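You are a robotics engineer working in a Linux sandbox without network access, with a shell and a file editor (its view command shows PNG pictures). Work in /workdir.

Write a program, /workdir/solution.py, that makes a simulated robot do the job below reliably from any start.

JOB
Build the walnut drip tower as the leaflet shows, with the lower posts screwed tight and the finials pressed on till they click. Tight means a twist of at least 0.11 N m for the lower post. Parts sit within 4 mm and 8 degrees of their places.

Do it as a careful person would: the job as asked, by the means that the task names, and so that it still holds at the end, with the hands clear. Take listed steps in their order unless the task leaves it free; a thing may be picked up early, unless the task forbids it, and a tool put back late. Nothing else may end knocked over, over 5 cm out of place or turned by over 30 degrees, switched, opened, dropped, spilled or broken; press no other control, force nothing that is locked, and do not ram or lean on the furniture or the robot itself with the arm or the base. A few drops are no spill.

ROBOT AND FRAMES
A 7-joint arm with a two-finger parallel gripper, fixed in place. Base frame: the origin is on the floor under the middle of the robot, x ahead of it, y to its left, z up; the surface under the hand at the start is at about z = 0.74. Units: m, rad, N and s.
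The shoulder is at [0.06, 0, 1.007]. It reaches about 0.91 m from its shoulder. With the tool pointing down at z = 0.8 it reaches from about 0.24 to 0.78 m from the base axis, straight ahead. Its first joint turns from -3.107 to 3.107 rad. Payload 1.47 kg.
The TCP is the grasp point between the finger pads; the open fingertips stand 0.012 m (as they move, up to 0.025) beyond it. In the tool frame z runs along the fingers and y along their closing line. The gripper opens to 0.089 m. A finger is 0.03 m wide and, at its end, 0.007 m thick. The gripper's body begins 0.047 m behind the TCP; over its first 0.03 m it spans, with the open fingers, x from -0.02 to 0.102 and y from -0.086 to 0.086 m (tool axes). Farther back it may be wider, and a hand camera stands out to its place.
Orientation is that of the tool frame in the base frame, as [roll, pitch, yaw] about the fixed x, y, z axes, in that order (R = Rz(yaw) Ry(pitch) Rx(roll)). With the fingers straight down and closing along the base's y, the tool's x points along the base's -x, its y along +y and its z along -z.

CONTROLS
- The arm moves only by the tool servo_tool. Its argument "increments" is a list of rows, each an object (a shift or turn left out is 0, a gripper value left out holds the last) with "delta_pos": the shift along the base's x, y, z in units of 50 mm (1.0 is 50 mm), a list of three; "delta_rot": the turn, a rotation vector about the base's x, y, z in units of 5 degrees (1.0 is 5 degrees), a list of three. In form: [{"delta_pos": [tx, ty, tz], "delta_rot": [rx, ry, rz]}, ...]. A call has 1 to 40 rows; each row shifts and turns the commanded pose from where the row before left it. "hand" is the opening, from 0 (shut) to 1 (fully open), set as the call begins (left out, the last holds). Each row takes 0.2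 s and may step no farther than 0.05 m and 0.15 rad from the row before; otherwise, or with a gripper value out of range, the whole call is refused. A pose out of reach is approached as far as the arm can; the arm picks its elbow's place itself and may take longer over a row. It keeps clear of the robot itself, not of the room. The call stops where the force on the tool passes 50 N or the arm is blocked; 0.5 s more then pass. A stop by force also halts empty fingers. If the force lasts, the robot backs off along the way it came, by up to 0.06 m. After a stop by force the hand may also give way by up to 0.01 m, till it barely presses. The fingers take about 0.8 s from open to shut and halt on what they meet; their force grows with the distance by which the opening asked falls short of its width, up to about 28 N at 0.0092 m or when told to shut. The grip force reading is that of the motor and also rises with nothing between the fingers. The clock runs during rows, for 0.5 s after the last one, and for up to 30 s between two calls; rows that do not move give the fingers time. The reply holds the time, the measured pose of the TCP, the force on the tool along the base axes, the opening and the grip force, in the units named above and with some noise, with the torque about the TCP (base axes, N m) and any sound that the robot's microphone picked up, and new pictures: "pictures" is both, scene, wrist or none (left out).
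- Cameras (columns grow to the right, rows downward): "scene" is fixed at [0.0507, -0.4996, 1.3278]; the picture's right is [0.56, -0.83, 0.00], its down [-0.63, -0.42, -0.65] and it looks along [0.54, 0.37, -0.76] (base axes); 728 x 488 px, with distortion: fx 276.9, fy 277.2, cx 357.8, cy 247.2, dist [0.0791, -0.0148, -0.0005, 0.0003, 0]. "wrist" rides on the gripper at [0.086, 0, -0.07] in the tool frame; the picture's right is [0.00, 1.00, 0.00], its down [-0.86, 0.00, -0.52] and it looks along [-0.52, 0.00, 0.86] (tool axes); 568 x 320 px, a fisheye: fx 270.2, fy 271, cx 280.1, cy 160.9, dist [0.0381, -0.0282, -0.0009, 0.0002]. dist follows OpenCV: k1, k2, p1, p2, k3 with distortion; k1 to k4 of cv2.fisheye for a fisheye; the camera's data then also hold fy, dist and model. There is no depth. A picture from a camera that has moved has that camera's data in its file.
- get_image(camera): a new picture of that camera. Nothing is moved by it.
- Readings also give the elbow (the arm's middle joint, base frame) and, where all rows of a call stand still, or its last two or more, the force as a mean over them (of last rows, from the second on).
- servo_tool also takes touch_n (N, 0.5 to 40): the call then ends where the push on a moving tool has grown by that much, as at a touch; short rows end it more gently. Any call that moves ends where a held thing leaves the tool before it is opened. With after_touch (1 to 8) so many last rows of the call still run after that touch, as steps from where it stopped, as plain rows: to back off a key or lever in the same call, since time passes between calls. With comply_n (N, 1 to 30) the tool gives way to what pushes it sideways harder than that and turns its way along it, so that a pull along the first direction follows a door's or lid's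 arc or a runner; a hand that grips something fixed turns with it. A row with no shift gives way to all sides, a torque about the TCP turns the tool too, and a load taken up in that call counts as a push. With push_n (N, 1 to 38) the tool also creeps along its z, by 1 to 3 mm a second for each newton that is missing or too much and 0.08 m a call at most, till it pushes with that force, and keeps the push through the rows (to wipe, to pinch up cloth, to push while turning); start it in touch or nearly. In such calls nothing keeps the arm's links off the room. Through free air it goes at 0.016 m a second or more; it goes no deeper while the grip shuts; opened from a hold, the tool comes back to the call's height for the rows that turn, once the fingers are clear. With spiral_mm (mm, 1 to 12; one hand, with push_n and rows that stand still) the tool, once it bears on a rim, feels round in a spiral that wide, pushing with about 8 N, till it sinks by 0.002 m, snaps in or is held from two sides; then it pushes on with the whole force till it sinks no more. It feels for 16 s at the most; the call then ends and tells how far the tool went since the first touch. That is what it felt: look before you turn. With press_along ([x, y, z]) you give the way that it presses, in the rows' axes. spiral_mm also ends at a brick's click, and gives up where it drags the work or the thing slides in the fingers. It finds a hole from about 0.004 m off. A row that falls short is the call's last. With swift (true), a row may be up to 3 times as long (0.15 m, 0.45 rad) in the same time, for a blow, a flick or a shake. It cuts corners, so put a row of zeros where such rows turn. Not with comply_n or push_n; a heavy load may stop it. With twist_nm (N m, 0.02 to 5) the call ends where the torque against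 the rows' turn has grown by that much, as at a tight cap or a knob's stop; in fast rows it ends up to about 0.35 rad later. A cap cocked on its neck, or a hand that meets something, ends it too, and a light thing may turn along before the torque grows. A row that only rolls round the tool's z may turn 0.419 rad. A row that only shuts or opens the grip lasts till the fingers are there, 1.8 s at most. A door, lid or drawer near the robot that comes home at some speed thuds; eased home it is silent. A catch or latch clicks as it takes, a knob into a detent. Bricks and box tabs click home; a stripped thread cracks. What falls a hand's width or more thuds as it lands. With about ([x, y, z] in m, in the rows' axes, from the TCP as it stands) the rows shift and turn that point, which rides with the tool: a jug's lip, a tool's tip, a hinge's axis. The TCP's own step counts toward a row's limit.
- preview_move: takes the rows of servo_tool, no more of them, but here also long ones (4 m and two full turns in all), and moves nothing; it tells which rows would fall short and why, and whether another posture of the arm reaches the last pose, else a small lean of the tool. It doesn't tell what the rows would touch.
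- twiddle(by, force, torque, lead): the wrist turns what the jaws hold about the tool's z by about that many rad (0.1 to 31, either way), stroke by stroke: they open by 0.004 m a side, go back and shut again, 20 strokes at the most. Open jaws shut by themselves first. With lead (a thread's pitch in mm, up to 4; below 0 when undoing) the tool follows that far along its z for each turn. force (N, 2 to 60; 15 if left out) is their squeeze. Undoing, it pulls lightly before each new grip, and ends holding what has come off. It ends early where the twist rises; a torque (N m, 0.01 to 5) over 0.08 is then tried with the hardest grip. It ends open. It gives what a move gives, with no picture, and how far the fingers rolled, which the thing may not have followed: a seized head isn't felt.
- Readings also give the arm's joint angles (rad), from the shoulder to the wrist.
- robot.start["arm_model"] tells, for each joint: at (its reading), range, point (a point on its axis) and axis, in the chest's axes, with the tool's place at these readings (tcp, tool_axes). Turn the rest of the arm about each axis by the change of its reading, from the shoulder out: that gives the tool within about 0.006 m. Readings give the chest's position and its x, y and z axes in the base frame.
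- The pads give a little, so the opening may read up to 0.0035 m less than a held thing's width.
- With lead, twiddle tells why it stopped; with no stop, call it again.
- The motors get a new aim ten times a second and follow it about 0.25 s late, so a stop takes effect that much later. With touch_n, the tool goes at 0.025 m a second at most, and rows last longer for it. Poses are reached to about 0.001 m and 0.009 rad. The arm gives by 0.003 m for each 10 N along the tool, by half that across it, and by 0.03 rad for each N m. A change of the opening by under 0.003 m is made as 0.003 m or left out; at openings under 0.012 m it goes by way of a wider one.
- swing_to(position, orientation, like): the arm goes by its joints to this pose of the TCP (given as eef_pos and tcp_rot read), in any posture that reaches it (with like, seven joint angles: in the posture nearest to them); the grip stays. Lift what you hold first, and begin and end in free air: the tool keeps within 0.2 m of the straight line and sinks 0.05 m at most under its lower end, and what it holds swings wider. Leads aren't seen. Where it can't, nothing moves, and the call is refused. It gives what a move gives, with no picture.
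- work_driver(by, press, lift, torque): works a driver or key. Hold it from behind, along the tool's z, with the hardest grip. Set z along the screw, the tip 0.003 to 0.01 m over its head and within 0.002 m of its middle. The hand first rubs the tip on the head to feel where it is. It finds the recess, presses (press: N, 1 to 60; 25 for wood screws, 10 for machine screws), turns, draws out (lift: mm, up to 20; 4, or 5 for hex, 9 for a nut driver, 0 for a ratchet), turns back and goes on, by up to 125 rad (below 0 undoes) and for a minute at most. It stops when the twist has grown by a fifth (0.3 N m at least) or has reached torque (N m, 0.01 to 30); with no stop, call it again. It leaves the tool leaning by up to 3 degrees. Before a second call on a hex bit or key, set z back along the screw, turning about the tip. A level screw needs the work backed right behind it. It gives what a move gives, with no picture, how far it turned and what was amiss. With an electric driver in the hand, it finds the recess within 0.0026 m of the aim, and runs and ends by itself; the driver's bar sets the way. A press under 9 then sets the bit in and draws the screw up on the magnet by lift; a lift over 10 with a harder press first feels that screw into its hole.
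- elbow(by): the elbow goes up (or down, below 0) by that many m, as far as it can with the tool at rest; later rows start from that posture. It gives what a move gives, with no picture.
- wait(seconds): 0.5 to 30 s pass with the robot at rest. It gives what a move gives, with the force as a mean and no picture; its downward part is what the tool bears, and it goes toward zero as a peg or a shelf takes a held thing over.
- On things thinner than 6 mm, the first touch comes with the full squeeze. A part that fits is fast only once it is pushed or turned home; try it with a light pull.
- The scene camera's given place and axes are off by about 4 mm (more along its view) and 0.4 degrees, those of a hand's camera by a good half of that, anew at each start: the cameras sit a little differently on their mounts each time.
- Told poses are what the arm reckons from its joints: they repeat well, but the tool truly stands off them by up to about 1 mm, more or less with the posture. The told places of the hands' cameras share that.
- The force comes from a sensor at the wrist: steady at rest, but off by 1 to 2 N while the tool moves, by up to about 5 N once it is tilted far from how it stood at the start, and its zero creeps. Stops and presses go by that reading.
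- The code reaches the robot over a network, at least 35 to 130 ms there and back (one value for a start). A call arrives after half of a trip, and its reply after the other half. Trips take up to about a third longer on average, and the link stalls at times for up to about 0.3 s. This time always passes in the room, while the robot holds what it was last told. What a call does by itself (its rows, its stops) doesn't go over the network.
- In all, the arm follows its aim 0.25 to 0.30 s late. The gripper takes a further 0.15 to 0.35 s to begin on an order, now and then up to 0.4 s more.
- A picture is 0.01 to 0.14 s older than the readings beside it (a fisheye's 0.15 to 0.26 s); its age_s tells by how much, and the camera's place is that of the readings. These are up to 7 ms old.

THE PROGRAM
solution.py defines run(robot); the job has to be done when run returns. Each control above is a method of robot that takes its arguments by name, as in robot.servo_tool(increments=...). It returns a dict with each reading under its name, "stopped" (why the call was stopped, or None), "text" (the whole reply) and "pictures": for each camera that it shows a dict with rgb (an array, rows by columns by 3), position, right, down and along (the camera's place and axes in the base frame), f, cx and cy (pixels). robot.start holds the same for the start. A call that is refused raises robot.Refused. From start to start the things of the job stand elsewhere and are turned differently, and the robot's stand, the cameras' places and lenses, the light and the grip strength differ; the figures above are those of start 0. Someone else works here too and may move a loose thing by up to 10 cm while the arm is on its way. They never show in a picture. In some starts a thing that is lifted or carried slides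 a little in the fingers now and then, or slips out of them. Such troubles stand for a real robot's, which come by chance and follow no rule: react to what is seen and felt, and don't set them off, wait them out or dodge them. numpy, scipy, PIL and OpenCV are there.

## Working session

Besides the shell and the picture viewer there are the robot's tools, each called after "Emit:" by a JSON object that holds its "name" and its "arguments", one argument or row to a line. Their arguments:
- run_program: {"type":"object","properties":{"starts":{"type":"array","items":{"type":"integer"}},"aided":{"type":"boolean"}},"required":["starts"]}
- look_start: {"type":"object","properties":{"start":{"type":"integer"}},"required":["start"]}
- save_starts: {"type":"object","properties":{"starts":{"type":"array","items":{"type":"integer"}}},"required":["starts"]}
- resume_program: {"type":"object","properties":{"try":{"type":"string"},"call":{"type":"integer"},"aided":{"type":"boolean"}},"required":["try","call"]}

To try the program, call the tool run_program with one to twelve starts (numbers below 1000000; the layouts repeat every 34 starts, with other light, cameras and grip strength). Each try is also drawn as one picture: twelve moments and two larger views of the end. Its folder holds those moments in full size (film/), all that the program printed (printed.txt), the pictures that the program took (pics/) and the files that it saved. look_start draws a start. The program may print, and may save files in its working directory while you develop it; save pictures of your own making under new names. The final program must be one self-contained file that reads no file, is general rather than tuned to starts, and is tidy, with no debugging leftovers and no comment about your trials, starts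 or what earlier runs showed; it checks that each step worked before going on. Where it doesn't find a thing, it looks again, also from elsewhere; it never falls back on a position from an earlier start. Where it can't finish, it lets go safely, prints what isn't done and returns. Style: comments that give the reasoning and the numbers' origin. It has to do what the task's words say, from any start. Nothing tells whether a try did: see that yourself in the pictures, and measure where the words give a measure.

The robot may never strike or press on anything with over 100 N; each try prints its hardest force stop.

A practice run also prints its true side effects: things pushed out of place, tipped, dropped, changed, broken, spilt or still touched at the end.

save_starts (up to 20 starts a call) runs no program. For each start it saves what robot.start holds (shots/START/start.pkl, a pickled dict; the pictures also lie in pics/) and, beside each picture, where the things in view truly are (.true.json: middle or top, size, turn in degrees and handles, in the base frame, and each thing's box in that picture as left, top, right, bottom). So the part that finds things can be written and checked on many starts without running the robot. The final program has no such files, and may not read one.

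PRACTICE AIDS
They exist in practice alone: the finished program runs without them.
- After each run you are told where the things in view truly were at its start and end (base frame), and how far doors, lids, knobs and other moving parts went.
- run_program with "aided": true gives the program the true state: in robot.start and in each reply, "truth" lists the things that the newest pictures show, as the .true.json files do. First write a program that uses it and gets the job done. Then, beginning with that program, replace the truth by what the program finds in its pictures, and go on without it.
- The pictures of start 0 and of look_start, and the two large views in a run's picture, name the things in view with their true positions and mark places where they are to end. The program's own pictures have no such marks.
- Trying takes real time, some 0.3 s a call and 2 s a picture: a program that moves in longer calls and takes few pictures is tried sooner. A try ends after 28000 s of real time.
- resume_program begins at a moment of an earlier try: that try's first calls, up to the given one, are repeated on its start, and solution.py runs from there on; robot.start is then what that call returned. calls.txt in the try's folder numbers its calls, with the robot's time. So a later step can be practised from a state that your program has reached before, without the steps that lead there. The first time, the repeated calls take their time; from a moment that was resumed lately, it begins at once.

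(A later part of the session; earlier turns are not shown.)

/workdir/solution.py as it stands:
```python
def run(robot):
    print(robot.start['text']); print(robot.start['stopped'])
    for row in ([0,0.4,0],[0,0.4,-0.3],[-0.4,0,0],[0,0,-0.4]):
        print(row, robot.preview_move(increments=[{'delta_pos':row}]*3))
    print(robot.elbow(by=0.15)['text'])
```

```bash
cd /workdir && cat src/40_sight.py; cat dev_hooks.py mk.py
```

```text
# ---------------------------------------------------------------- pictures

class Camera:
    """What all hand pictures of a run share: the mount's error and the colour balance."""

    def __init__(self):
        self.fix = np.zeros(6)
        self.gain = np.ones(3, np.float32)


class View:
    """A picture of the hand camera."""
    ZOOM = 2            # the edge field has this many cells to a pixel

    def __init__(self, camera, picture, hand, width):
        self.camera, self.picture, self.hand, self.width = camera, picture, hand, width
        self.told = Pose(picture["position"], np.column_stack([picture[k] for k in ("right", "down", "along")]))
        self.rgb = picture["rgb"]
        # The square root evens out the grain and gives dark parts their due.
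        self.tone = 16 * np.sqrt(self.rgb + np.float32(8))
        self.clear, self.tint, self.fields = self.clear_pixels(), None, None
        self.grain = np.median(abs(self.tensor())[self.clear > 0])

    def lens(self, fix=None):
        fix = self.camera.fix if fix is None else fix
        return self.told @ Pose(fix[:3], turn(fix[3:]))

    def project(self, points, lens=None):
        x, y, z = np.moveaxis((lens or self.lens()).local(points), -1, 0)
        picture, r = self.picture, np.hypot(x, y) + 1e-12
        t = np.minimum(np.arctan2(r, z), 1.4)
        scale = t * np.polyval([*picture["dist"][::-1], 1], t * t) / r
        return np.stack([picture["cx"] + picture["f"] * scale * x, picture["cy"] + picture["fy"] * scale * y], -1)

    def clear_pixels(self):
        """The pixels that show the room: inside the image circle and not on a finger."""
        rows, columns = self.rgb.shape[:2]
        clear = np.zeros((rows, columns), np.uint8)
        cv2.circle(clear, (int(self.picture["cx"]), int(self.picture["cy"])), int(1.04 * self.picture["f"]), 1, -1)
        for block in finger_blocks(self.width):
            outline = cv2.convexHull(self.project(self.hand.apply(block)).astype(np.int32))
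            cv2.fillConvexPoly(clear, outline, 0)
        return cv2.erode(clear, np.ones((5, 5), np.uint8), borderValue=0)

    def at(self, image, uv, how=cv2.INTER_LINEAR):
        uv = uv.astype(np.float32)
        if uv.ndim == 2:
            return cv2.remap(image, uv[None], None, how)[0]
        return cv2.remap(image, uv, None, how)

    def shows(self, uv):
        return self.at(self.clear, uv, cv2.INTER_NEAREST) > 0

    def colours(self, uv):
        return self.at(self.rgb, uv) * self.camera.gain

    def tensor(self):
        """The squared gradient as a complex number, so with twice its direction."""
        smooth = cv2.GaussianBlur(self.tone, None, 0.6)
        return ((cv2.Scharr(smooth, -1, 1, 0) + 1j * cv2.Scharr(smooth, -1, 0, 1)) ** 2).mean(-1) / 32 ** 2

    def field(self, tint):
        """For finding a part of this colour: the edges, and where the colour shows.

        An edge's strength saturates, so that weak ones count too; glass makes
        none but weak ones. The doubled direction makes light-to-dark and
        dark-to-light alike, and lets grain and cloth average out.
        """
        if tint != self.tint:
            edges = self.tensor()
            square = abs(edges)
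            edges *= self.clear / (square + 3 * self.grain)
            if tint == "glass":
                edges *= faintness(np.sqrt(ndimage.maximum_filter(square, 3)))
            edges = cv2.resize(np.dstack([edges.real, edges.imag]) * 127, None, fx=self.ZOOM, fy=self.ZOOM)
            mask = self.clear * tinted(self.rgb * self.camera.gain, tint)
            self.tint = tint
            self.fields = np.rint(edges).astype(np.int8), np.kron(mask, np.ones((self.ZOOM,) * 2, np.uint8))
        return self.fields


def faintness(slope):
    """1 for an edge that glass could make, falling to 0 for stronger ones."""
    return 1 / (1 + (slope / 13) ** 4)


def finger_blocks(width):
    """The fingers and their links as convex sets of corners in the tool frame, for masking pictures."""
    tip, pad = tip_depth(width), width / 2
    sections = [(0.015, pad, pad + 0.007, tip), (0.015, pad, pad + 0.013, tip - 0.03),
                (0.016, pad, pad + 0.024, tip - 0.04), (0.018, 0, 0.055, -0.065), (0.03, 0, 0.06, -0.09)]
    return [np.array([(x, side * y, z) for half, inner, outer, z in pair for x in (-half, 0, half)
                      for y in np.linspace(inner, outer, 3)])
            for side in (-1, 1) for pair in zip(sections, sections[1:])]


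# Colours, with the table balanced to TABLE_GREEN, as bounds on
# brightness, log(red / green) and log(green / blue).
TABLE_GREEN = np.float32([100, 125, 100])
TINTS = {"table": [(45, -0.32, 0.14), (200, -0.16, 0.32)],
         "tray": [(30, -0.26, -0.12), (190, -0.08, 0.09)],
         "wood": [(20, 0.10, 0.18), (170, 0.40, 0.60)],
         "white": [(125, -0.14, 0.0), (500, 0.06, 0.28)],
         "dark": [(0, -0.30, -0.10), (92, 0.08, 0.30)],
         "holder": [(0, -0.45, -0.35), (125, -0.05, 0.12)],
         "glass": [(60, -0.22, 0.06), (500, 0.0, 0.20)],
         "stone": [(60, -0.10, 0.08), (500, 0.08, 0.34)],
         "glint": [(215, -0.25, 0.10), (500, 0.30, 1.00)],
         "any": [(0, -9, -9), (999, 9, 9)],
         "copper": [(30, 0.08, 0.22), (500, 1.20, 1.20)],
         "brass": [(25, -0.10, 0.42), (500, 0.30, 3.00)]}


def tinted(colours, tint):
    """Which colours have the tint, or one of several that it names."""
    logs = np.log(colours + 1)
    marks = np.stack([colours.mean(-1), logs[..., 0] - logs[..., 1], logs[..., 1] - logs[..., 2]], -1)
    return np.any([((marks >= TINTS[name][0]) & (marks <= TINTS[name][1])).all(-1) for name in tint.split()], 0)


def tint_of(thing):
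    """Standing glass takes any colour from behind it; lying, it shows as a pale veil."""
    return "any" if thing.shape.colour == "glass" and thing.pose.tilt < 0.3 else thing.shape.colour


def hidden(points, eye, blockers):
    """Which points lie behind one of the opaque blockers, seen from the eye."""
    rays, behind = unit(eye - points), np.zeros(len(points), bool)
    for thing in blockers:
        if thing.shape.colour in ("glass", None):
            continue
        bound, offset = thing.shape.bound, thing.middle - points
        along = (offset * rays).sum(1)
        near = np.flatnonzero((along > -bound) & ((offset ** 2).sum(1) - along ** 2 < bound ** 2) & ~behind)
        if len(near):
            steps = np.maximum(along[near] - bound, 1.5 * MM)[:, None] + np.arange(0, 2 * bound, 2.5 * MM)
            inside = thing.distance(points[near, None] + steps[..., None] * rays[near, None])
            behind[near] = inside.min(1) < -0.6 * MM
    return behind


def outline(things, view, others=()):
    """The points of the things' edges that a picture should show, and their tangents."""
    eye, edges = view.lens().p, []
    for thing in things:
        points, tangents = thing.shape.contour(thing.pose.local(eye))
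        edges.append((thing.pose.apply(points), tangents @ thing.pose.R.T))
    points, tangents = joined(edges)
    keep = view.shows(view.project(points))
    keep[keep] = ~hidden(points[keep], eye, [*things, *others])
    return points[keep], tangents[keep]


def find_edges(view, points, tangents, reach, glass):
    """The picture's edges within reach (pixels) across an outline: places, normals, weights, offsets."""
    uv = view.project(points)
    along = unit(view.project(points + 1e-4 * tangents) - uv)
    normal = along[:, ::-1] * [1, -1]
    steps = np.arange(-reach - 2, reach + 2.01, 0.25)
    across = uv[:, None] + steps[:, None] * normal[:, None]
    strips = [view.at(view.tone, across + side * along[:, None], cv2.INTER_CUBIC) for side in (-1, 0, 1)]
    slope = np.linalg.norm(ndimage.gaussian_filter1d(sum(strips) / 3, 2.2, axis=1, order=1), axis=2) * 4
    askew = np.linalg.norm(ndimage.gaussian_filter1d(strips[2] - strips[0], 2.2, axis=1), axis=2) / 2
    peak = (slope >= np.roll(slope, 1, 1)) & (slope > np.roll(slope, -1, 1)) & (abs(steps) <= reach)
    strength = peak * view.shows(across) * slope ** 2 / (slope ** 2 + 4 * askew ** 2 + 4 * view.grain)
    if glass:
        strength *= 0.3 + 0.7 * faintness(slope)
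    best = np.clip((strength * np.exp(-(steps / reach) ** 2)).argmax(1), 1, len(steps) - 2)
    rows = np.arange(len(uv))
    a, b, c = (slope[rows, best + k] for k in (-1, 0, 1))
    offset = steps[best] + 0.25 * np.clip(0.5 * (a - c) / np.minimum(a - 2 * b + c, -1e-6), -1, 1)
    return uv + offset[:, None] * normal, normal, strength[rows, best], offset


def fit(things, views, spread, others=(), reaches=(4, 3, 2, 1.5, 1.2), mount=None, pivot=None):
    """Move the things as one so that their outlines meet the pictures' edges.

    spread holds how far they may be off: three shifts and three turns in the frame
    of pivot, or else about the first one's middle. With mount, a like spread for
    the camera, its error is found as well. Returns the moved things, and the
    share of their outlines that then lies on edges.
    """
    camera, pivot = views[0].camera, pivot or Pose(things[0].middle)
    glass = tint_of(things[0]) == "glass"
    sigma = np.r_[spread, np.zeros(6) if mount is None else mount]
    free, x, told = np.flatnonzero(sigma), np.zeros(12), camera.fix

    def motion(x):
        return pivot @ Pose(x[:3], turn(x[3:6])) @ pivot.inverse()

    def sightings(reach):
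        moved = [Thing(thing.shape, motion(x) @ thing.pose) for thing in things]
        seen = []
        for view in views:
            points, tangents = outline(moved, view, others)
            if len(points):
                seen.append((view, motion(x).local(points), *find_edges(view, points, tangents, reach, glass)))
        return moved, seen

    def misses(x):
        move = motion(x)
        return np.concatenate([((view.project(move.apply(points), view.lens(told + x[6:])) - uv) * normal).sum(1)
                               for view, points, uv, normal, _, _ in seen])

    for reach in reaches:
        _, seen = sightings(reach)
        if not seen:
            return things, 0.0
        strength = np.concatenate([s[4] for s in seen])
        miss = misses(x)
        slopes = np.column_stack([(misses(x + np.eye(12)[k] * sigma[k] * 0.01) - miss) / 0.01 for k in free])
        step = np.zeros(len(free))
        for _ in range(4):
            # Neighbouring points err alike, so each counts as if it were a whole pixel unsure.
            weight = strength / (1 + ((miss + slopes @ step) / (0.35 * reach)) ** 2)
            step = -np.linalg.solve(slopes.T @ (weight[:, None] * slopes) + np.eye(len(free)),
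                                    slopes.T @ (weight * miss) + x[free] / sigma[free])
        x[free] += step * sigma[free]
        camera.fix = told + x[6:]
    moved, seen = sightings(1.2)
    hits = [strength * np.exp(-offset ** 2) for *_, strength, offset in seen]
    return moved, sum(h.sum() for h in hits) / (sum(map(len, hits)) + 10)


def best_views(views, point, count):
    """The pictures that show a point largest and most squarely."""
    def merit(view):
        around = point + 0.025 * np.array([(0, 0, 0), (1, 0, 0), (-1, 0, 0), (0, 1, 0), (0, -1, 0)])
        line_of_sight = view.told.p - point
        return view.shows(view.project(around)).mean() * line_of_sight[2] / (line_of_sight @ line_of_sight)
    merits = np.array([merit(view) for view in views])
    return [views[k] for k in np.argsort(-merits)[:count] if merits[k] > max(0.3 * merits.max(), 0)]


def match(thing, views, offsets):
    """How well a thing's outline and colour fit the pictures, for each of some small offsets."""
    def look_up(image, points):
        uv = view.project(points + MM * np.eye(4, 3, -1)[:, None])
        moved = uv[0] + np.tensordot(offsets / MM, uv[1:] - uv[0], 1)
        cells = ((moved + 0.5) * view.ZOOM).astype(np.int32)
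        rows = image.reshape(image.shape[0] * image.shape[1], -1)
        return rows.take(cells[..., 1] * image.shape[1] + cells[..., 0], 0, mode="clip").reshape(len(offsets), -1)

    edge_sum, colour_sum, count = np.zeros(len(offsets)), 0, 10
    for view in views:
        points, tangents = outline([thing], view)
        if len(points):
            edges, mask = view.field(tint_of(thing))
            facing = -(unit(view.project(points + 1e-4 * tangents) - view.project(points)) @ [1, -1j]) ** 2
            edge_sum += look_up(edges, points) @ np.c_[facing.real, -facing.imag].astype(np.float32).ravel() / 127
            colour_sum += look_up(mask, thing.pose.apply(thing.shape.core[:50])).mean(1) * len(points)
            count += len(points)
    return edge_sum / count * (0.3 + 0.7 * (colour_sum / count) ** 2)


# ======== development hooks (not part of the final program)
import pickle, time, sys, os, json, traceback
np.set_printoptions(precision=1, suppress=True, linewidth=200)
_SH = {s.name: s for s in sum(LISTING, [BASE, TRAY, COLLAR, RIBS])}
def _pack(t):
    if t is None: return None
    sh = t.shape
    key = sh.name if sh.name in _SH else (('holder', HOLDERS.index(sh)) if sh in HOLDERS else (type(sh).__name__, sh.name, tuple(sh.half * 2000)))
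    return key, t.pose.p.copy(), t.pose.R.copy(), getattr(t, 'rating', None)
def _unpack(k):
    if k is None: return None
    key, p, R, rating = k
    sh = _SH[key] if isinstance(key, str) else HOLDERS[key[1]] if key[0] == 'holder' else {'Tray': Tray, 'Board': Board}[key[0]](key[1], key[2], [], None)
    if type(sh) is Tray and sh is not TRAY:
        R = R @ turn(UP * np.pi / 2 * (sh.half[0] > sh.half[1])); sh = TRAY
    t = Thing(sh, Pose(p, R), rating or 0)
    return t
def _state(b):
    return dict(fix=b.camera.fix.copy(), gain=b.camera.gain, fixtures=[_pack(t) for t in b.room.fixtures], loose=[_pack(t) for t in b.room.loose],
                tower=[_pack(t) for t in b.room.tower], held=_pack(b.held), table=_pack(getattr(b, 'table', None)))
def _restore(b, s):
    b.camera.fix, b.camera.gain = s['fix'], s['gain']
    b.room.fixtures, b.room.loose, b.room.tower = ([_unpack(k) for k in s[n]] for n in ('fixtures', 'loose', 'tower'))
    b.held = _unpack(s['held'])
    b.trays = [t for t in b.room.fixtures if isinstance(t.shape, Tray)]
    b.holders = [t for t in b.room.fixtures if t.shape in HOLDERS]
    b.table = _unpack(s.get('table'))
    b.bins = [t for t in b.room.fixtures if t.shape.name == 'bin']
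LOG, TR = [], []
def dbg(*a):
    TR.append(f"[{_R.n} {_R.t:.0f}] " + ' '.join(str(x) for x in a))
class _Rob:
    def __init__(s, r): s.r, s.n, s.t, s.start, s.Refused = r, 0, 0, r.start, r.Refused
    def __getattr__(s, k):
        def f(**kw):
            out = getattr(s.r, k)(**kw); s.n += 1; s.t = out.get('time', s.t)
            txt = out['text']
            extra = [l.split(';')[0].replace('the force on the tool changed by as much as was asked', 'touch') for l in txt.split('\n') if not l.startswith(('time', 'eef', 'tcp', 'joint', 'elbow:', 'chest', 'ft_t', 'grip', 'pict', 'truth', 'wrist_f', 'mean f', 'strokes', 'wrist', 'scene'))]
            if k == 'elbow': dbg('    elbow')
            elif extra: dbg('   ', k, round(out['eef_pos'][2] * 1000, 1), np.array(out['wrist_force']), ' / '.join(extra)[:200])
            return out
        return f
def _wrap(name, before=None, after=None):
    old = getattr(Builder, name)
    def new(self, *a, **k):
        ctx = before(self, *a, **k) if before else None
        out = old(self, *a, **k)
        if after: after(self, out, ctx, *a, **k)
        return out
    setattr(Builder, name, new)
def _view(b, v, c):
    f = sys._getframe(2); names = []
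    while f and len(names) < 4:
        if f.f_code.co_name not in ('new', 'go', '<listcomp>', 'rise', 'carry', 'build', 'run', '_run'): names.append(f.f_code.co_name)
        f = f.f_back
    LOG.append(dict(n=_R.n, tag='<'.join(names), pic={k: x for k, x in v.picture.items() if k != 'rgb'}, jpg=cv2.imencode('.png', v.picture['rgb'])[1],
                    p=v.hand.p, R=v.hand.R, w=v.width, truth=b.arm.reply.get('truth'), state=_state(b)))
_wrap('view', after=_view)
def _mount(b, step):
    dbg('==== step', len(b.room.tower), step.shape.name, 'cpu', round(time.process_time()), 'q3', b.arm.reply['joint angles'][2])
    pickle.dump(_state(b), open(f'state_{_R.n}.pkl', 'wb')); _flush()
    return len(b.room.tower)
def _truth(b, t):
    """error of a believed thing against the truth (mm), if aided"""
    key = {'lower post': 'lower post', 'upper post': 'upper post', 'carafe': 'drip carafe', 'lid': 'tower lid'}.get(t.shape.name, t.shape.name)
    c = [u for u in b.arm.reply.get('truth') or [] if key in u['name']]
    if not c: return ''
    u = min(c, key=lambda u: np.linalg.norm(u['centre'] - t.middle)); e = (t.middle - u['centre']) * 1000
    return f"err {e} truetilt {u['tilt']}" if np.linalg.norm(e) < 40 else ''
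def _mounted(b, o, c, step, *a):
    t = b.room.tower[-1]; rel = b.room.tower[0].pose.local(t.middle) * 1000 - [step.side * 72, 0, step.seat + t.shape.height * 500]
    dbg('placed', step.shape.name, rel, 'tilt', round(t.pose.tilt / DEG, 1), _truth(b, t))
_wrap('mount', _mount)
_wrap('inspect', after=_mounted)
_wrap('hunt', lambda b, s, near: dbg('hunt', s.name, near * 1000), lambda b, o, c, s, near: dbg('  found', [f"{t.middle * 1000} tilt {t.pose.tilt / DEG:.0f} r {getattr(t, 'rating', None) or 0:.2f}" for t in b.room.loose if t.shape is s]))
_wrap('grip', lambda b, plan: dbg('plan', plan.thing.shape.name, 'pick', np.array(hand_angles(plan.pick @ plan.grasp.hand)) / DEG, 'cost', round(plan.grasp.cost, 2), round(plan.cost, 2), 'at', plan.thing.middle * 1000, 'tilt', round(plan.thing.pose.tilt / DEG)))
_wrap('remeasure', after=lambda b, o, c, t, v: dbg('  remeasure', t.shape.name, len(v), o and f'{(o.middle - t.middle) * 1000} tilt {o.pose.tilt / DEG:.1f} r {o.rating:.2f} z {o.pose.p[2] * 1000:.1f}'))
_wrap('grounded', after=lambda b, o, c, t, v: dbg('  grounded', (o.middle - t.middle) * 1000, _truth(b, o)))
_wrap('check_hold', lambda b, *a: b.grasp.hand.inverse(), lambda b, o, c, *a: dbg('  SLID' if o else '  hold', (b.held.pose.p - c.p) * 1000, turn_between(c.R, b.held.pose.R) / DEG, 'support', round(b.support, 2), 'w', b.arm.width, _truth(b, b.carried())))
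_wrap('refit_tower', lambda b, v: b.room.tower[0], lambda b, o, c, v: dbg('  refit', (b.room.tower[0].pose.p - c.pose.p) * 1000, round(wrap(b.room.tower[0].pose.yaw - c.pose.yaw) / DEG, 2), 'support', o and round(o, 2), _truth(b, b.room.tower[0])))
_wrap('insert', after=lambda b, o, c, seat, *a: dbg('  inserted' if o else '  NOT IN', (b.carried().pose.p - seat.p) * 1000, b.arm.force, np.array(hand_angles(b.arm.pose)) / DEG))
def _stock(b, o, c):
    dbg('fix', b.camera.fix * 1000, 'trays', len(b.trays), 'holders', len(b.holders), 'clutter', [(t.shape.half[:2] * 2000).round().tolist() for t in b.room.fixtures if t.shape.name == 'bin'])
    dbg(' | '.join(f"{t.shape.name[:9]} {t.rating:.2f}" + (f" tilt {t.pose.tilt / DEG:.0f}" if t.pose.tilt > .06 else '') for t in b.room.loose))
_wrap('take_stock', after=_stock)
_g = Arm.grip
def _grip(a, w, **k):
    _g(a, w, **k); dbg('    grip', round(w * 1000, 1), '->', round(a.width * 1000, 1), a.reply['grip_force'], a.force)
Arm.grip = _grip
def _flush(): open('trace.txt', 'w').write('\n'.join(TR) + '\n')
_run = run
def run(robot):
    global _R, print
    _R = _Rob(robot); _print = print
    def print(*a): _print(*a); dbg('PRINT', *a)
    if RESUME:
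        _R.n = RESUME[1]
        Builder.take_stock = lambda b: _restore(b, RESUME[2])
    if STOP < 0:
        def stop(b):
            pickle.dump(_state(b), open('state_0.pkl', 'wb'))
            import resource; dbg('mem', resource.getrusage(0).ru_maxrss / 1000, 'cpu', time.process_time())
            raise KeyboardInterrupt
        Builder.clear_way = stop
    elif STOP:
        old = Builder.mount
        def mount(b, step):
            if len(b.room.tower) > STOP: raise KeyboardInterrupt
            return old(b, step)
        Builder.mount = mount
    try: _run(_R)
    except KeyboardInterrupt: pass
    except Exception: dbg(traceback.format_exc()); _print(traceback.format_exc()[-400:])
    _flush(); pickle.dump(LOG, open('log.pkl', 'wb'))
"""python3 mk.py [final] [stop=N] [resume=RUN:CALL]"""
import sys,glob,pickle,base64
a=dict((x.split('=')+[1])[:2] for x in sys.argv[1:])
s=''.join(open(f).read() for f in sorted(glob.glob('/workdir/src/*.py')))
if 'final' not in a:
    s+=open('/workdir/dev_hooks.py').read()+f"STOP={int(a.get('stop',0))}\nRESUME=None\n"
    if 'resume' in a:
        run,call=a['resume'].split(':')
        s+=f"import base64\nRESUME=({run!r},{call},pickle.loads(base64.b64decode({base64.b64encode(open(f'/workdir/runs/{run}/state_{call}.pkl','rb').read())!r})))\n"
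compile(s,'solution.py','exec'); open('/workdir/solution.py','w').write(s)
```

```bash
cd /workdir && ls runs | tr '\n' ' ' | tail -c 1500; echo; grep -h -i "reach\|short" runs/01[5-8]*/trace.txt | cut -c1-260 | head -30; echo; for d in runs/018*; do echo "== $d"; grep PRINT $d/trace.txt | cut -c1-120 | awk '{$1="";$2="";print}' | uniq -c | head -14; done
```

```text
002_start1 004_start0 005_start0 006_start2 007_start0 008_start0 008_start1 008_start11 008_start13 008_start14 008_start16 008_start18 008_start19 008_start20 008_start21 008_start3 008_start6 009_start3 009_start6 010_start3 011_start0 011_start13 011_start19 011_start21 011_start3 011_start6 012_start6 013_start6 014_start6 015_start0 015_start13 015_start19 015_start21 015_start3 015_start6 016_start0 016_start1 016_start15 016_start16 016_start18 016_start24 016_start26 016_start28 016_start3 016_start32 017_start10 017_start11 017_start12 017_start13 017_start14 017_start2 017_start4 017_start5 017_start6 017_start7 017_start8 017_start9 018_start1 018_start11 018_start15 018_start16 018_start17 018_start19 018_start20 018_start21 018_start26 018_start30 019_start26 020_start11 
[247 812] PRINT Step 14: the finial can't be reached.
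[247 812] PRINT Step 14: the finial can't be reached.
[247 812] PRINT Step 14: the finial can't be reached.
[247 812] PRINT Step 14: the finial can't be reached.
[247 812] PRINT Step 14: the finial can't be reached.
[247 812] PRINT Step 14: the finial can't be reached.
[247 812] PRINT Step 14: the finial can't be reached.
[247 812] PRINT Step 14: the finial can't be reached.
[247 812] PRINT Step 14: the finial can't be reached.
[247 812] PRINT Step 14: the finial can't be reached.
[247 812] PRINT Step 14: the finial can't be reached.
[247 812] PRINT Step 14: the finial can't be reached.
[247 812] PRINT Step 14: the finial can't be reached.
[247 812] PRINT Step 14: the finial can't be reached.
[247 812] PRINT Step 14: the finial can't be reached.
[259 803] PRINT Step 14: the finial can't be reached.
[259 803] PRINT Step 14: the finial can't be reached.
[259 803] PRINT Step 14: the finial can't be reached.
[259 803] PRINT Step 14: the finial can't be reached.
[259 803] PRINT Step 14: the finial can't be reached.
[259 803] PRINT Step 14: the finial can't be reached.
[259 803] PRINT Step 14: the finial can't be reached.
[259 803] PRINT Step 14: the finial can't be reached.
[259 803] PRINT Step 14: the finial can't be reached.
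[259 803] PRINT Step 14: the finial can't be reached.
[259 803] PRINT Step 14: the finial can't be reached.
[259 803] PRINT Step 14: the finial can't be reached.
[259 803] PRINT Step 14: the finial can't be reached.
[259 803] PRINT Step 14: the finial can't be reached.
[259 803] PRINT Step 14: the finial can't be reached.

== runs/018_start1
      1   PRINT Step 5: the shelf has slipped out of the fingers.
      1   PRINT Step 5: the shelf doesn't go into its place.
      1   PRINT Step 5: the shelf was left where it was.
      8   PRINT Step 5: no shelf is to be seen.
      1   PRINT Giving up: the shelf could not be set in place. Not in place: shelf, seat ring, brew glass, stone filte
== runs/018_start11
      1   PRINT Step 1: the drip valve isn't where it was.
      1   PRINT Step 1: the drip valve was laid down to be taken anew.
      1   PRINT Step 14: the finial doesn't click.
     10   PRINT Step 14: no finial is to be seen.
      1   PRINT Giving up: the finial could not be set in place. Not in place: finial, seat ring, drip valve, water gla
== runs/018_start15
      1   PRINT Step 14: the finial needs another grasp.
      2   PRINT Step 14: the finial doesn't click.
      8   PRINT Step 14: no finial is to be seen.
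      1   PRINT Giving up: the finial could not be set in place. Not in place: finial, seat ring, drip valve, water gla
== runs/018_start16
      1   PRINT Step 5: the shelf needs another grasp.
      1   PRINT Step 6: the seat ring has slipped out of the fingers.
      1   PRINT Step 7: the brew glass has slipped out of the fingers.
      1   PRINT Step 7: the brew glass can't be grasped where it is.
      2   PRINT Step 7: the brew glass isn't where it was.
      1   PRINT Step 7: no brew glass is to be seen.
      1   PRINT Step 7: the brew glass can't be grasped where it is.
      9   PRINT Step 7: there is no free way for the arm.
      1   PRINT Giving up: the brew glass could not be set in place. Not in place: brew glass, stone filter, shower dis
== runs/018_start17
      1   PRINT Step 13: the finial isn't where it was.
     11   PRINT Step 14: the finial doesn't click.
      1   PRINT Giving up: the finial could not be set in place. Not in place: finial, seat ring, drip valve, water gla
== runs/018_start19
      1   PRINT Step 2: the lower post has slipped out of the fingers.
      8   PRINT Step 2: the lower post can't be grasped where it is.
      1   PRINT Step 2: the lower post isn't where it was.
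      1   PRINT Step 2: the lower post can't be grasped where it is.
      1   PRINT Giving up: the lower post could not be set in place. Not in place: lower post, carafe, carafe cover, she
== runs/018_start20
      1   PRINT Step 1: the drip valve was laid down to be taken anew.
      2   PRINT Step 3: the carafe has slipped out of the fingers.
      1   PRINT Step 18: the lid sits askew.
== runs/018_start21
      1   PRINT Step 14: the finial doesn't click.
      6   PRINT Step 14: no finial is to be seen.
      1   PRINT Step 14: the finial doesn't click.
      1   PRINT Step 14: no finial is to be seen.
      1   PRINT Step 14: the finial doesn't click.
      1   PRINT Step 14: no finial is to be seen.
      1   PRINT Giving up: the finial could not be set in place. Not in place: finial, seat ring, drip valve, water gla
== runs/018_start26
      1   PRINT Step 7: the brew glass has slipped out of the fingers.
      1   PRINT Step 8: the stone filter has slipped out of the fingers.
     11   PRINT Step 13: the finial doesn't click.
      1   PRINT Giving up: the finial could not be set in place. Not in place: finial, finial, seat ring, drip valve, w
== runs/018_start30
```

```bash
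cd /workdir && cat t_dry.py t_up.py t_stock.py t_plan.py ed.py; cat ov.py | head -80
```

```text
"""dry run of all plans on stock/N.pkl with an ideal robot"""
exec(open('/workdir/dv.py').read())
import traceback
class FA:
    def __init__(s,b): s.b=b; s.pose=s.aim=from_polar([0,0.36,1.12,0,.2,0]); s.width=0; s.heard='snap'; s.stopped=None; s.reply={'text':'torque asked'}; s.rows=0
    def follow(s,poses,rest=0,width=None,**k):
        poses=list(poses); s.rows+=len(poses)+rest
        if poses:
            sp=postures(poses).spare
            if sp.min()<0.001: print('      OUT OF REACH',sys._getframe(1).f_code.co_name,sys._getframe(2).f_code.co_name,sp.min())
            s.pose=s.aim=poses[-1]
        if width is not None: s.width=width
        s.heard='snap'
        return True
    straight=Arm.straight; shift=Arm.shift
    def grip(s,w,**k): s.width=w if w>0 or not s.b.plan else s.b.plan.grasp.width
    def lift_elbow(s): pass
    def read(s,*a): pass
class Dummy:
    def __getattr__(s,k): return lambda *a,**k: None
fit=lambda things,*a,**k:(things,1.0)
class FB(Builder):
    def __init__(s): s.room,s.camera,s.held,s.trays,s.holders=Room(),Camera(),None,[],[]; s.arm=FA(s); s.robot=Dummy(); s.plan=None; s.laid=None; s.random=np.random.default_rng(0)
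    def view(s): return None
    def take_stock(s): pass
    def remeasure(s,t,v): t=Thing(t.shape,t.pose); t.rating=1; return t
    def grounded(s,t,v): return t
    def check_hold(s,v): return False
    def grip(s,plan):
        s.plan=plan; h=plan.pick@plan.grasp.hand
        if VERB or plan.cost>1.8: print(f'   {len(s.room.tower)} {plan.thing.shape.name} pick',(np.array(hand_angles(h))/DEG).round(),'cost',round(plan.grasp.cost,2),round(plan.cost,2),'r',to_polar(h)[1].round(3),'spare',(postures([h]).spare*1000).round(),'gap',round(s.room.gap([h],plan.grasp.balls,[plan.thing])*1000,1),'pinch',(h.local(plan.thing.middle)*1000).round(1))
        Builder.grip(s,plan)
    def insert(s,seat,*a):
        s.arm.straight(respun(s.held.shape, seat, s.carried().pose) @ s.held.pose.inverse()); return True
    def set_down(s,places):
        print('      set down')
        try: Builder.set_down(s,places)
        except Lost as l: s.laid=l.thing; raise
    def nudge(s,t):
        p=s.arm.pose; n=s.arm.rows; a=[]; f=s.feel; s.feel=lambda g,*x:(a.append(g),f(g))[1]
        Builder.nudge(s,t); del s.feel
        print('      nudge',t.shape.name,a and ((a[1].p-a[0].p)*1000,(a[0].p-t.middle)*1000,np.array(hand_angles(a[0]))/DEG))
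        if a: s.laid=Thing(t.shape,t.pose.shifted((a[1].p-a[0].p)*.8))
    def hunt(s,shape,near):
        if s.laid: s.room.loose.append(s.laid); s.laid=None
        else: raise ValueError('hunt '+shape.name)
    def put_in_holder(s,t):
        r=Builder.put_in_holder(s,t); r and print('      holder',t.shape.name); return r
VERB='-v' in sys.argv
for n in sys.argv[1:]:
    if n=='-v': continue
    b=FB(); _restore(b,pickle.load(open(f'/workdir/stock/{n}.pkl','rb'))); t0=time.time(); print('== start',n,'base r',np.hypot(*(b.room.tower[0].pose.p-SHOULDER)[:2]).round(3),flush=True)
    try: b.build(); print('   done',round(time.time()-t0),'s rows',b.arm.rows,flush=True)
    except Exception as e: print('   FAILED',traceback.format_exc()[-300:],flush=True)
exec(open('/workdir/t_dry.py').read().split("VERB=")[0])
VERB=True
def upto(n,k):
    b=FB(); _restore(b,pickle.load(open(f'/workdir/stock/{n}.pkl','rb')))
    for step in STEPS[:k-1]:
        b.room.tower.append(Thing(step.shape,b.seat(step)))
        c=[t for t in b.room.loose if t.shape is step.shape]; b.room.loose.remove(min(c,key=lambda t:np.linalg.norm(t.middle-SHOULDER)))
    return b
def why(room,h,balls,ignore):
    arm=postures([h]); c=np.vstack([h.apply(balls[:,:3]),arm.links[0,:,:3]]); r=np.r_[balls[:,3],arm.links[0,:,3]]
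    out=[('floor',c[:,2]-r-TABLE)]+[(t.shape.name,t.distance(c)-r) for t in room.things if t not in ignore]
    n,d=min(out,key=lambda o:o[1].min()); k=d.argmin()
    return f"{n} {d.min()*1000:.1f} "+(f"ball {(balls[k]*1000).round()}" if k<len(balls) else f"link {k-len(balls)}")
"""replay take_stock on logged pictures; saves stock/START.pkl"""
exec(open('/workdir/dv.py').read())
import os; os.makedirs('/workdir/stock',exist_ok=True)
class FB(Builder):
    def __init__(s,cam): s.room,s.camera,s.held,s.trays,s.holders,s.bins=Room(),cam,None,[],[],[]
class Dummy:
    def __getattr__(s,k): return lambda *a,**k: None
for run in sys.argv[1:]:
    cam,V=load2(run); T=[]; start=int(run.split('start')[1])
    for v in V[:16]:
        for t in v.truth or []:
            if not any(u['name']==t['name'] and np.linalg.norm(np.subtract(u['centre'],t['centre']))<.01 for u in T): T.append(t)
    S=[v for v in V if 'survey<take_stock' in v.tag]; C=[v for v in V if 'calibrate' in v.tag]; t0=time.time()
    b=FB(cam); b.arm=Dummy(); b.arm.pose=S[0].hand; b.robot=Dummy(); b.robot.start={'pictures':{'scene':json.load(open(f'/workdir/runs/{run}/pics/000_scene.json'))}}
    b.survey=lambda **k: S; cam.fix=np.zeros(6); cam.gain=np.ones(3,'f')
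    b.free=lambda *a: bool(C); b.go=lambda *a: C.pop(0)
    b.take_stock()
    pickle.dump(_state(b),open(f'/workdir/stock/{start}.pkl','wb'))
    def lab(th):
        d=[np.linalg.norm(th.middle-t['centre']) for t in T if NAMES.get(t['name'],FINIAL if 'finial' in t['name'] else 0) is th.shape]
        return '' if not d or min(d)<.006 or (th.shape in (LOWER_POST,FINIAL) and len(d)<2) else f'!{min(d)*1000:.0f}'
    print(run,round(time.time()-t0),'s',(b.table.shape.half[:2]*2000).round(),[round(float(t.rating),2) for t in b.holders],len(b.trays),len(b.room.loose))
    print('   ',' '.join(f"{t.shape.name[:7]} {t.rating:.2f}{lab(t)}"+(f" T{t.pose.tilt/DEG:.0f}" if t.pose.tilt>.06 else '') for t in b.room.loose))
exec(open('/workdir/dv.py').read())
class FB(Builder):
    def __init__(s): s.room,s.camera,s.held,s.trays,s.holders=Room(),Camera(),None,[],[]
def restore(run,call):
    b=FB(); _restore(b,pickle.load(open(f'/workdir/runs/{run}/state_{call}.pkl','rb'))); return b
def sub(f,a,b,n=1):
    f='/workdir/'+(f if '.' in f else [x for x in __import__('glob').glob('src/*') if x.startswith('src/'+f)][0]); s=open(f).read()
    assert s.count(a)>=1,('missing',f,a[:60]); assert n==0 or s.count(a)==n,('many',f,a[:60],s.count(a))
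    open(f,'w').write(s.replace(a,b))
def span(f,a,z,b):
    f='/workdir/'+(f if '.' in f else [x for x in __import__('glob').glob('src/*') if x.startswith('src/'+f)][0]); s=open(f).read()
    i=s.index(a); j=s.index(z,i+1) if z else len(s)
    open(f,'w').write(s[:i]+b+s[j:])
exec(open('/workdir/dv.py').read())
def crop(v,p,r=60,s=5,things=(),others=()):
    uv=v.project(np.array([p]))[0]
    im=big(v,s)
    if things:
        im2=im.copy()
        pts,_=outline(list(things),v,others); dots(im2,v.project(pts),s,(0,0,255),1)
    x,y=int(uv[0]*s),int(uv[1]*s); R=r*s
    def c(im):
        im=np.pad(im,((R,R),(R,R),(0,0))); 
        return im[max(y,0):max(y,0)+2*R,max(x,0):max(x,0)+2*R]
    return c(im2) if things else c(im)
def hs(ims):
    H=max(i.shape[0] for i in ims)
    return np.hstack([np.pad(i,((0,H-i.shape[0]),(0,4),(0,0))) for i in ims])
def vs(ims):
    H=max(i.shape[1] for i in ims)
    return np.vstack([np.pad(i,((0,4),(0,H-i.shape[1]),(0,0))) for i in ims])
def plane(v,o,u,w,ur,vr,res,tick=0.005,gain=1):
    U=np.arange(ur[0],ur[1],res);W=np.arange(vr[1],vr[0],-res)
    P=np.asarray(o)+U[None,:,None]*np.asarray(u)+W[:,None,None]*np.asarray(w)
    m=v.project(P).astype(np.float32)
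    im=cv2.remap(v.picture['rgb'][...,::-1].copy(),m[...,0],m[...,1],cv2.INTER_CUBIC)
    im=np.clip(im*float(gain),0,255).astype(np.uint8)
    o2=im.copy()
    for t in np.arange(np.ceil(ur[0]/tick),ur[1]/tick):
        x=int(round((t*tick-ur[0])/res)); cv2.line(o2,(x,0),(x,im.shape[0]),(0,0,255) if t==0 else (255,255,0),1)
        if t%2==0:
            for q in (im,o2): cv2.putText(q,str(int(round(t*tick*1000))),(x+1,10),0,.35,(0,0,255))
    for t in np.arange(np.ceil(vr[0]/tick),vr[1]/tick):
        y=int(round((vr[1]-t*tick)/res)); cv2.line(o2,(0,y),(im.shape[1],y),(0,0,255) if t==0 else (255,255,0),1)
        if t%2==0:
            for q in (im,o2): cv2.putText(q,str(int(round(t*tick*1000))),(0,y-1),0,.35,(0,0,255))
    return cv2.addWeighted(im,.8,o2,.2,0)
def side(v,o,w,h0,h1,res,axis=(0,0,1),**k):
    a=np.array(axis,float); u=unit(np.cross(np.array(o)-v.lens().p,a))
    return plane(v,o,u,a,(-w,w),(h0,h1),res,**k)
def top(v,o,w,res,h=None,**k): return plane(v,o,[1,0,0],[0,1,0],(-w,w),(-(h or w),h or w),res,**k)
```

```bash
cd /workdir && grep -h -i "reach\|short" runs/01[5-9]*/trace.txt runs/020*/trace.txt | grep -v PRINT | cut -c1-300 | head -20; echo; grep -h "servo_tool" runs/018*/trace.txt | sed 's/.*\] //' | grep -v "^stopped: touch\|^touch" | cut -c1-150 | sed 's/[0-9.]\+/N/g' | sort | uniq -c | sort -rn | head -20; cat runs/020_start11/printed.txt | cut -c1-400 | head -30
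```

```text
[20 113] reach 0.008 [-9.1  0.7  1.8] [-0.1  0.8  0.6] [ 4.9 11.2 -2.2  7.9  3.   5.8 -1.3] [ 3.9 11.6  0.   7.2 -0.   5.8  0. ]
[21 114] reach 0.004 [-12.5  -2.3   3.7] [-0.3  1.1  0.6] [ 4.9 11.2 -2.2  7.9  3.   5.9 -1.3] [ 3.9 12.1  0.   6.3  0.   6.2  0. ]
[22 115] reach 0.002 [-14.1  -2.6   2.4] [0.1 1.5 0.2] [ 4.9 11.3 -2.2  7.8  3.   6.  -1.2] [ 3.9 12.5  0.   5.6  0.   6.5 -0. ]
[23 117] reach 0.0005 [-15.4  -3.4   2.2] [-0.1  2.1  0.5] [ 4.8 11.4 -2.2  7.5  2.9  6.3 -1.2] [ 3.9 12.9  0.   4.8  0.   6.9 -0. ]
[21 110] reach 0.008 [-0.2  0.1  0.5] [-0.   0.   0.1] [ 4.  11.9 -3.6  7.   4.6  6.2 -1.7] [ 2.6 11.6  0.   7.2 -0.   5.8  0. ]
[22 112] reach 0.004 [-0.7  0.1 -0.5] [-0.   0.   0.1] [ 3.8 12.4 -3.6  6.2  4.5  6.5 -1.5] [ 2.6 12.1  0.   6.3 -0.   6.2  0. ]
[23 113] reach 0.002 [-0.5 -0.1  0. ] [-0.   0.   0.1] [ 3.7 12.8 -3.7  5.4  4.4  6.9 -1.3] [ 2.6 12.5  0.   5.6 -0.   6.5  0. ]
[24 115] reach 0.0005 [-0.1  0.2 -0.1] [-0.   0.   0.1] [ 3.4 13.3 -3.6  4.3  4.2  7.3 -1.1] [ 2.6 12.9  0.   4.8 -0.   6.9  0. ]
[20 118] reach 0.008 [ 0.4 -0.1  0.8] [0.3 0.1 0.2] [-6.4 12.5 -6.   6.5  7.4  6.9 -2.5] [-8.5 11.6  0.   7.2 -0.   5.8  0. ]
[21 120] reach 0.004 [0.  0.  0.5] [0.3 0.1 0.3] [-6.7 12.9 -6.1  5.6  7.3  7.2 -2.1] [-8.5 12.1  0.   6.3 -0.   6.2  0. ]
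[22 122] reach 0.002 [-0.1  0.5  0.8] [ 0.2 -0.  -0.2] [-6.9 13.2 -6.1  4.9  7.1  7.5 -1.8] [-8.5 12.5  0.   5.6 -0.   6.5  0. ]
[23 123] reach 0.0005 [-0.3 -0.2  0.6] [ 0.  -0.1 -0.2] [-7.4 13.8 -6.   3.7  6.8  7.8 -1.4] [-8.5 12.9  0.   4.8  0.   6.9 -0. ]
[20 110] reach 0.008 [-0.2  0.5  0.2] [ 0.  -0.1 -0.1] [ 3.2 12.1 -4.5  6.9  5.6  6.3 -2. ] [ 1.5 11.6  0.   7.2 -0.   5.8  0. ]
[21 112] reach 0.004 [-0.7  0.5  0.4] [ 0.   0.1 -0.1] [ 3.  12.5 -4.6  6.1  5.5  6.7 -1.8] [ 1.5 12.1  0.   6.3  0.   6.2 -0. ]
[22 113] reach 0.002 [-0.7  0.2  0.5] [ 0.   0.1 -0.1] [ 2.9 12.8 -4.6  5.5  5.5  6.9 -1.6] [ 1.5 12.5  0.   5.6 -0.   6.5  0. ]
[23 114] reach 0.0005 [-0.3  0.2  0.7] [ 0.   0.1 -0.1] [ 2.5 13.5 -4.6  4.1  5.3  7.5 -1.2] [ 1.5 12.9  0.   4.8 -0.   6.9  0. ]
[20 112] reach 0.008 [0.3 0.3 1.2] [0.3 0.2 0.4] [ 3.2 11.9 -2.8  6.8  3.6  6.2 -1.4] [ 2.1 11.6  0.   7.2  0.   5.8  0. ]
[21 114] reach 0.004 [-0.4  0.4  0.1] [ 0.1 -0.3 -0.1] [ 3.1 12.2 -2.8  6.4  3.6  6.2 -1.2] [ 2.1 12.1  0.   6.3 -0.   6.2  0. ]
[22 116] reach 0.002 [ 0.2 -0.2  0.7] [-0.2  0.  -0.1] [ 2.9 12.7 -2.9  5.3  3.4  6.8 -1. ] [ 2.1 12.5  0.   5.6 -0.   6.5  0. ]
[23 117] reach 0.0005 [ 0.4 -0.3 -0.1] [-0.1 -0.1 -0.1] [ 2.7 13.5 -2.9  3.8  3.3  7.4 -0.7] [ 2.1 12.9  0.   4.8 -0.   6.9  0. ]

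     88 stopped in row N: touch
      8 stopped in row N: the held thing left the tool
      8 heard: snap
      2 heard: thud
      1 out of reach, approached as far as the arm can: row N (row N: the arm would meet the robot's body / heard: thud
      1 out of reach, approached as far as the arm can: row N (row N: the arm would meet the robot's body
time: 162.9
eef_pos: [0.0197, 0.3216, 0.9386]
tcp_rot: [-3.138, 0.695, 2.621]
wrist_force: [0.1, -0.1, -1.6]
ft_torque: [0.01, 0.01, 0.01]
gripper_width: 0.0356
grip_force: 27.7
joint angles: [2.344, -0.012, -0.356, 2.185, -0.389, 1.564, -0.508]
elbow: [0.041, 0.045, 1.3012]
out of reach, approached as far as the arm can: row 5 (row 5: the arm would meet the robot's body; short by 0.03 m and 0.0 rad)
joints allow a turn about the tool's z of: [3.491, -2.443]
chest position: [0.0002, 0.0001, 1.0071]
chest axes: [[1.0, 0.0001, 0.0], [-0.0001, 1.0, 0.0], [0.0, 0.0, 1.0]]
None
[0, 0.4, 0] {'stopped': None, 'text': "would fall short: row 1, 2, 3 (row 1: the arm would meet the robot's body; short by 0.019 m and 0.0 rad; another posture of the arm reaches the last pose)", 'would fall short': "row 1, 2, 3 (row 1: the arm would meet the robot's body; short by 0.019 m and 0.0 rad; another posture of the arm reaches the last pose)", 'truth': [{'name': 'walnut tower base', 'cen
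[0, 0.4, -0.3] {'stopped': None, 'text': "would fall short: row 1, 2, 3 (row 1: the arm would meet the robot's body; short by 0.025 m and 0.0 rad; another posture of the arm reaches the last pose)", 'would fall short': "row 1, 2, 3 (row 1: the arm would meet the robot's body; short by 0.025 m and 0.0 rad; another posture of the arm reaches the last pose)", 'truth': [{'name': 'walnut tower base', '
[-0.4, 0, 0] {'stopped': None, 'text': "would fall short: row 1, 2, 3 (row 1: the arm would meet the robot's body; short by 0.02 m and 0.0 rad; another posture of the arm reaches the last pose)", 'would fall short': "row 1, 2, 3 (row 1: the arm would meet the robot's body; short by 0.02 m and 0.0 rad; another posture of the arm reaches the last pose)", 'truth': [{'name': 'walnut tower base', 'cent
[0, 0, -0.4] {'stopped': None, 'text': "would fall short: row 1, 2, 3 (row 1: the arm would meet the robot's body; short by 0.019 m and 0.0 rad; another posture of the arm reaches the last pose)", 'would fall short': "row 1, 2, 3 (row 1: the arm would meet the robot's body; short by 0.019 m and 0.0 rad; another posture of the arm reaches the last pose)", 'truth': [{'name': 'walnut tower base', 'ce
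time: 164.0
eef_pos: [0.0195, 0.3212, 0.9381]
tcp_rot: [-3.138, 0.695, 2.621]
wrist_force: [0.0, -0.1, -1.6]
ft_torque: [0.02, 0.0, 0.02]
gripper_width: 0.0356
grip_force: 28.3
joint angles: [2.344, -0.014, -0.356, 2.187, -0.389, 1.562, -0.506]
elbow: [0.041, 0.045, 1.3012]
out of reach, approached as far as the arm can: row 1
chest position: [0.0002, 0.0001, 1.0071]
chest axes: [[1.0, 0.0, 0.0], [0.0, 1.0, 0.0], [0.0, 0.0, 1.0]]grep: runs/020*/trace.txt: No such file or directory
```

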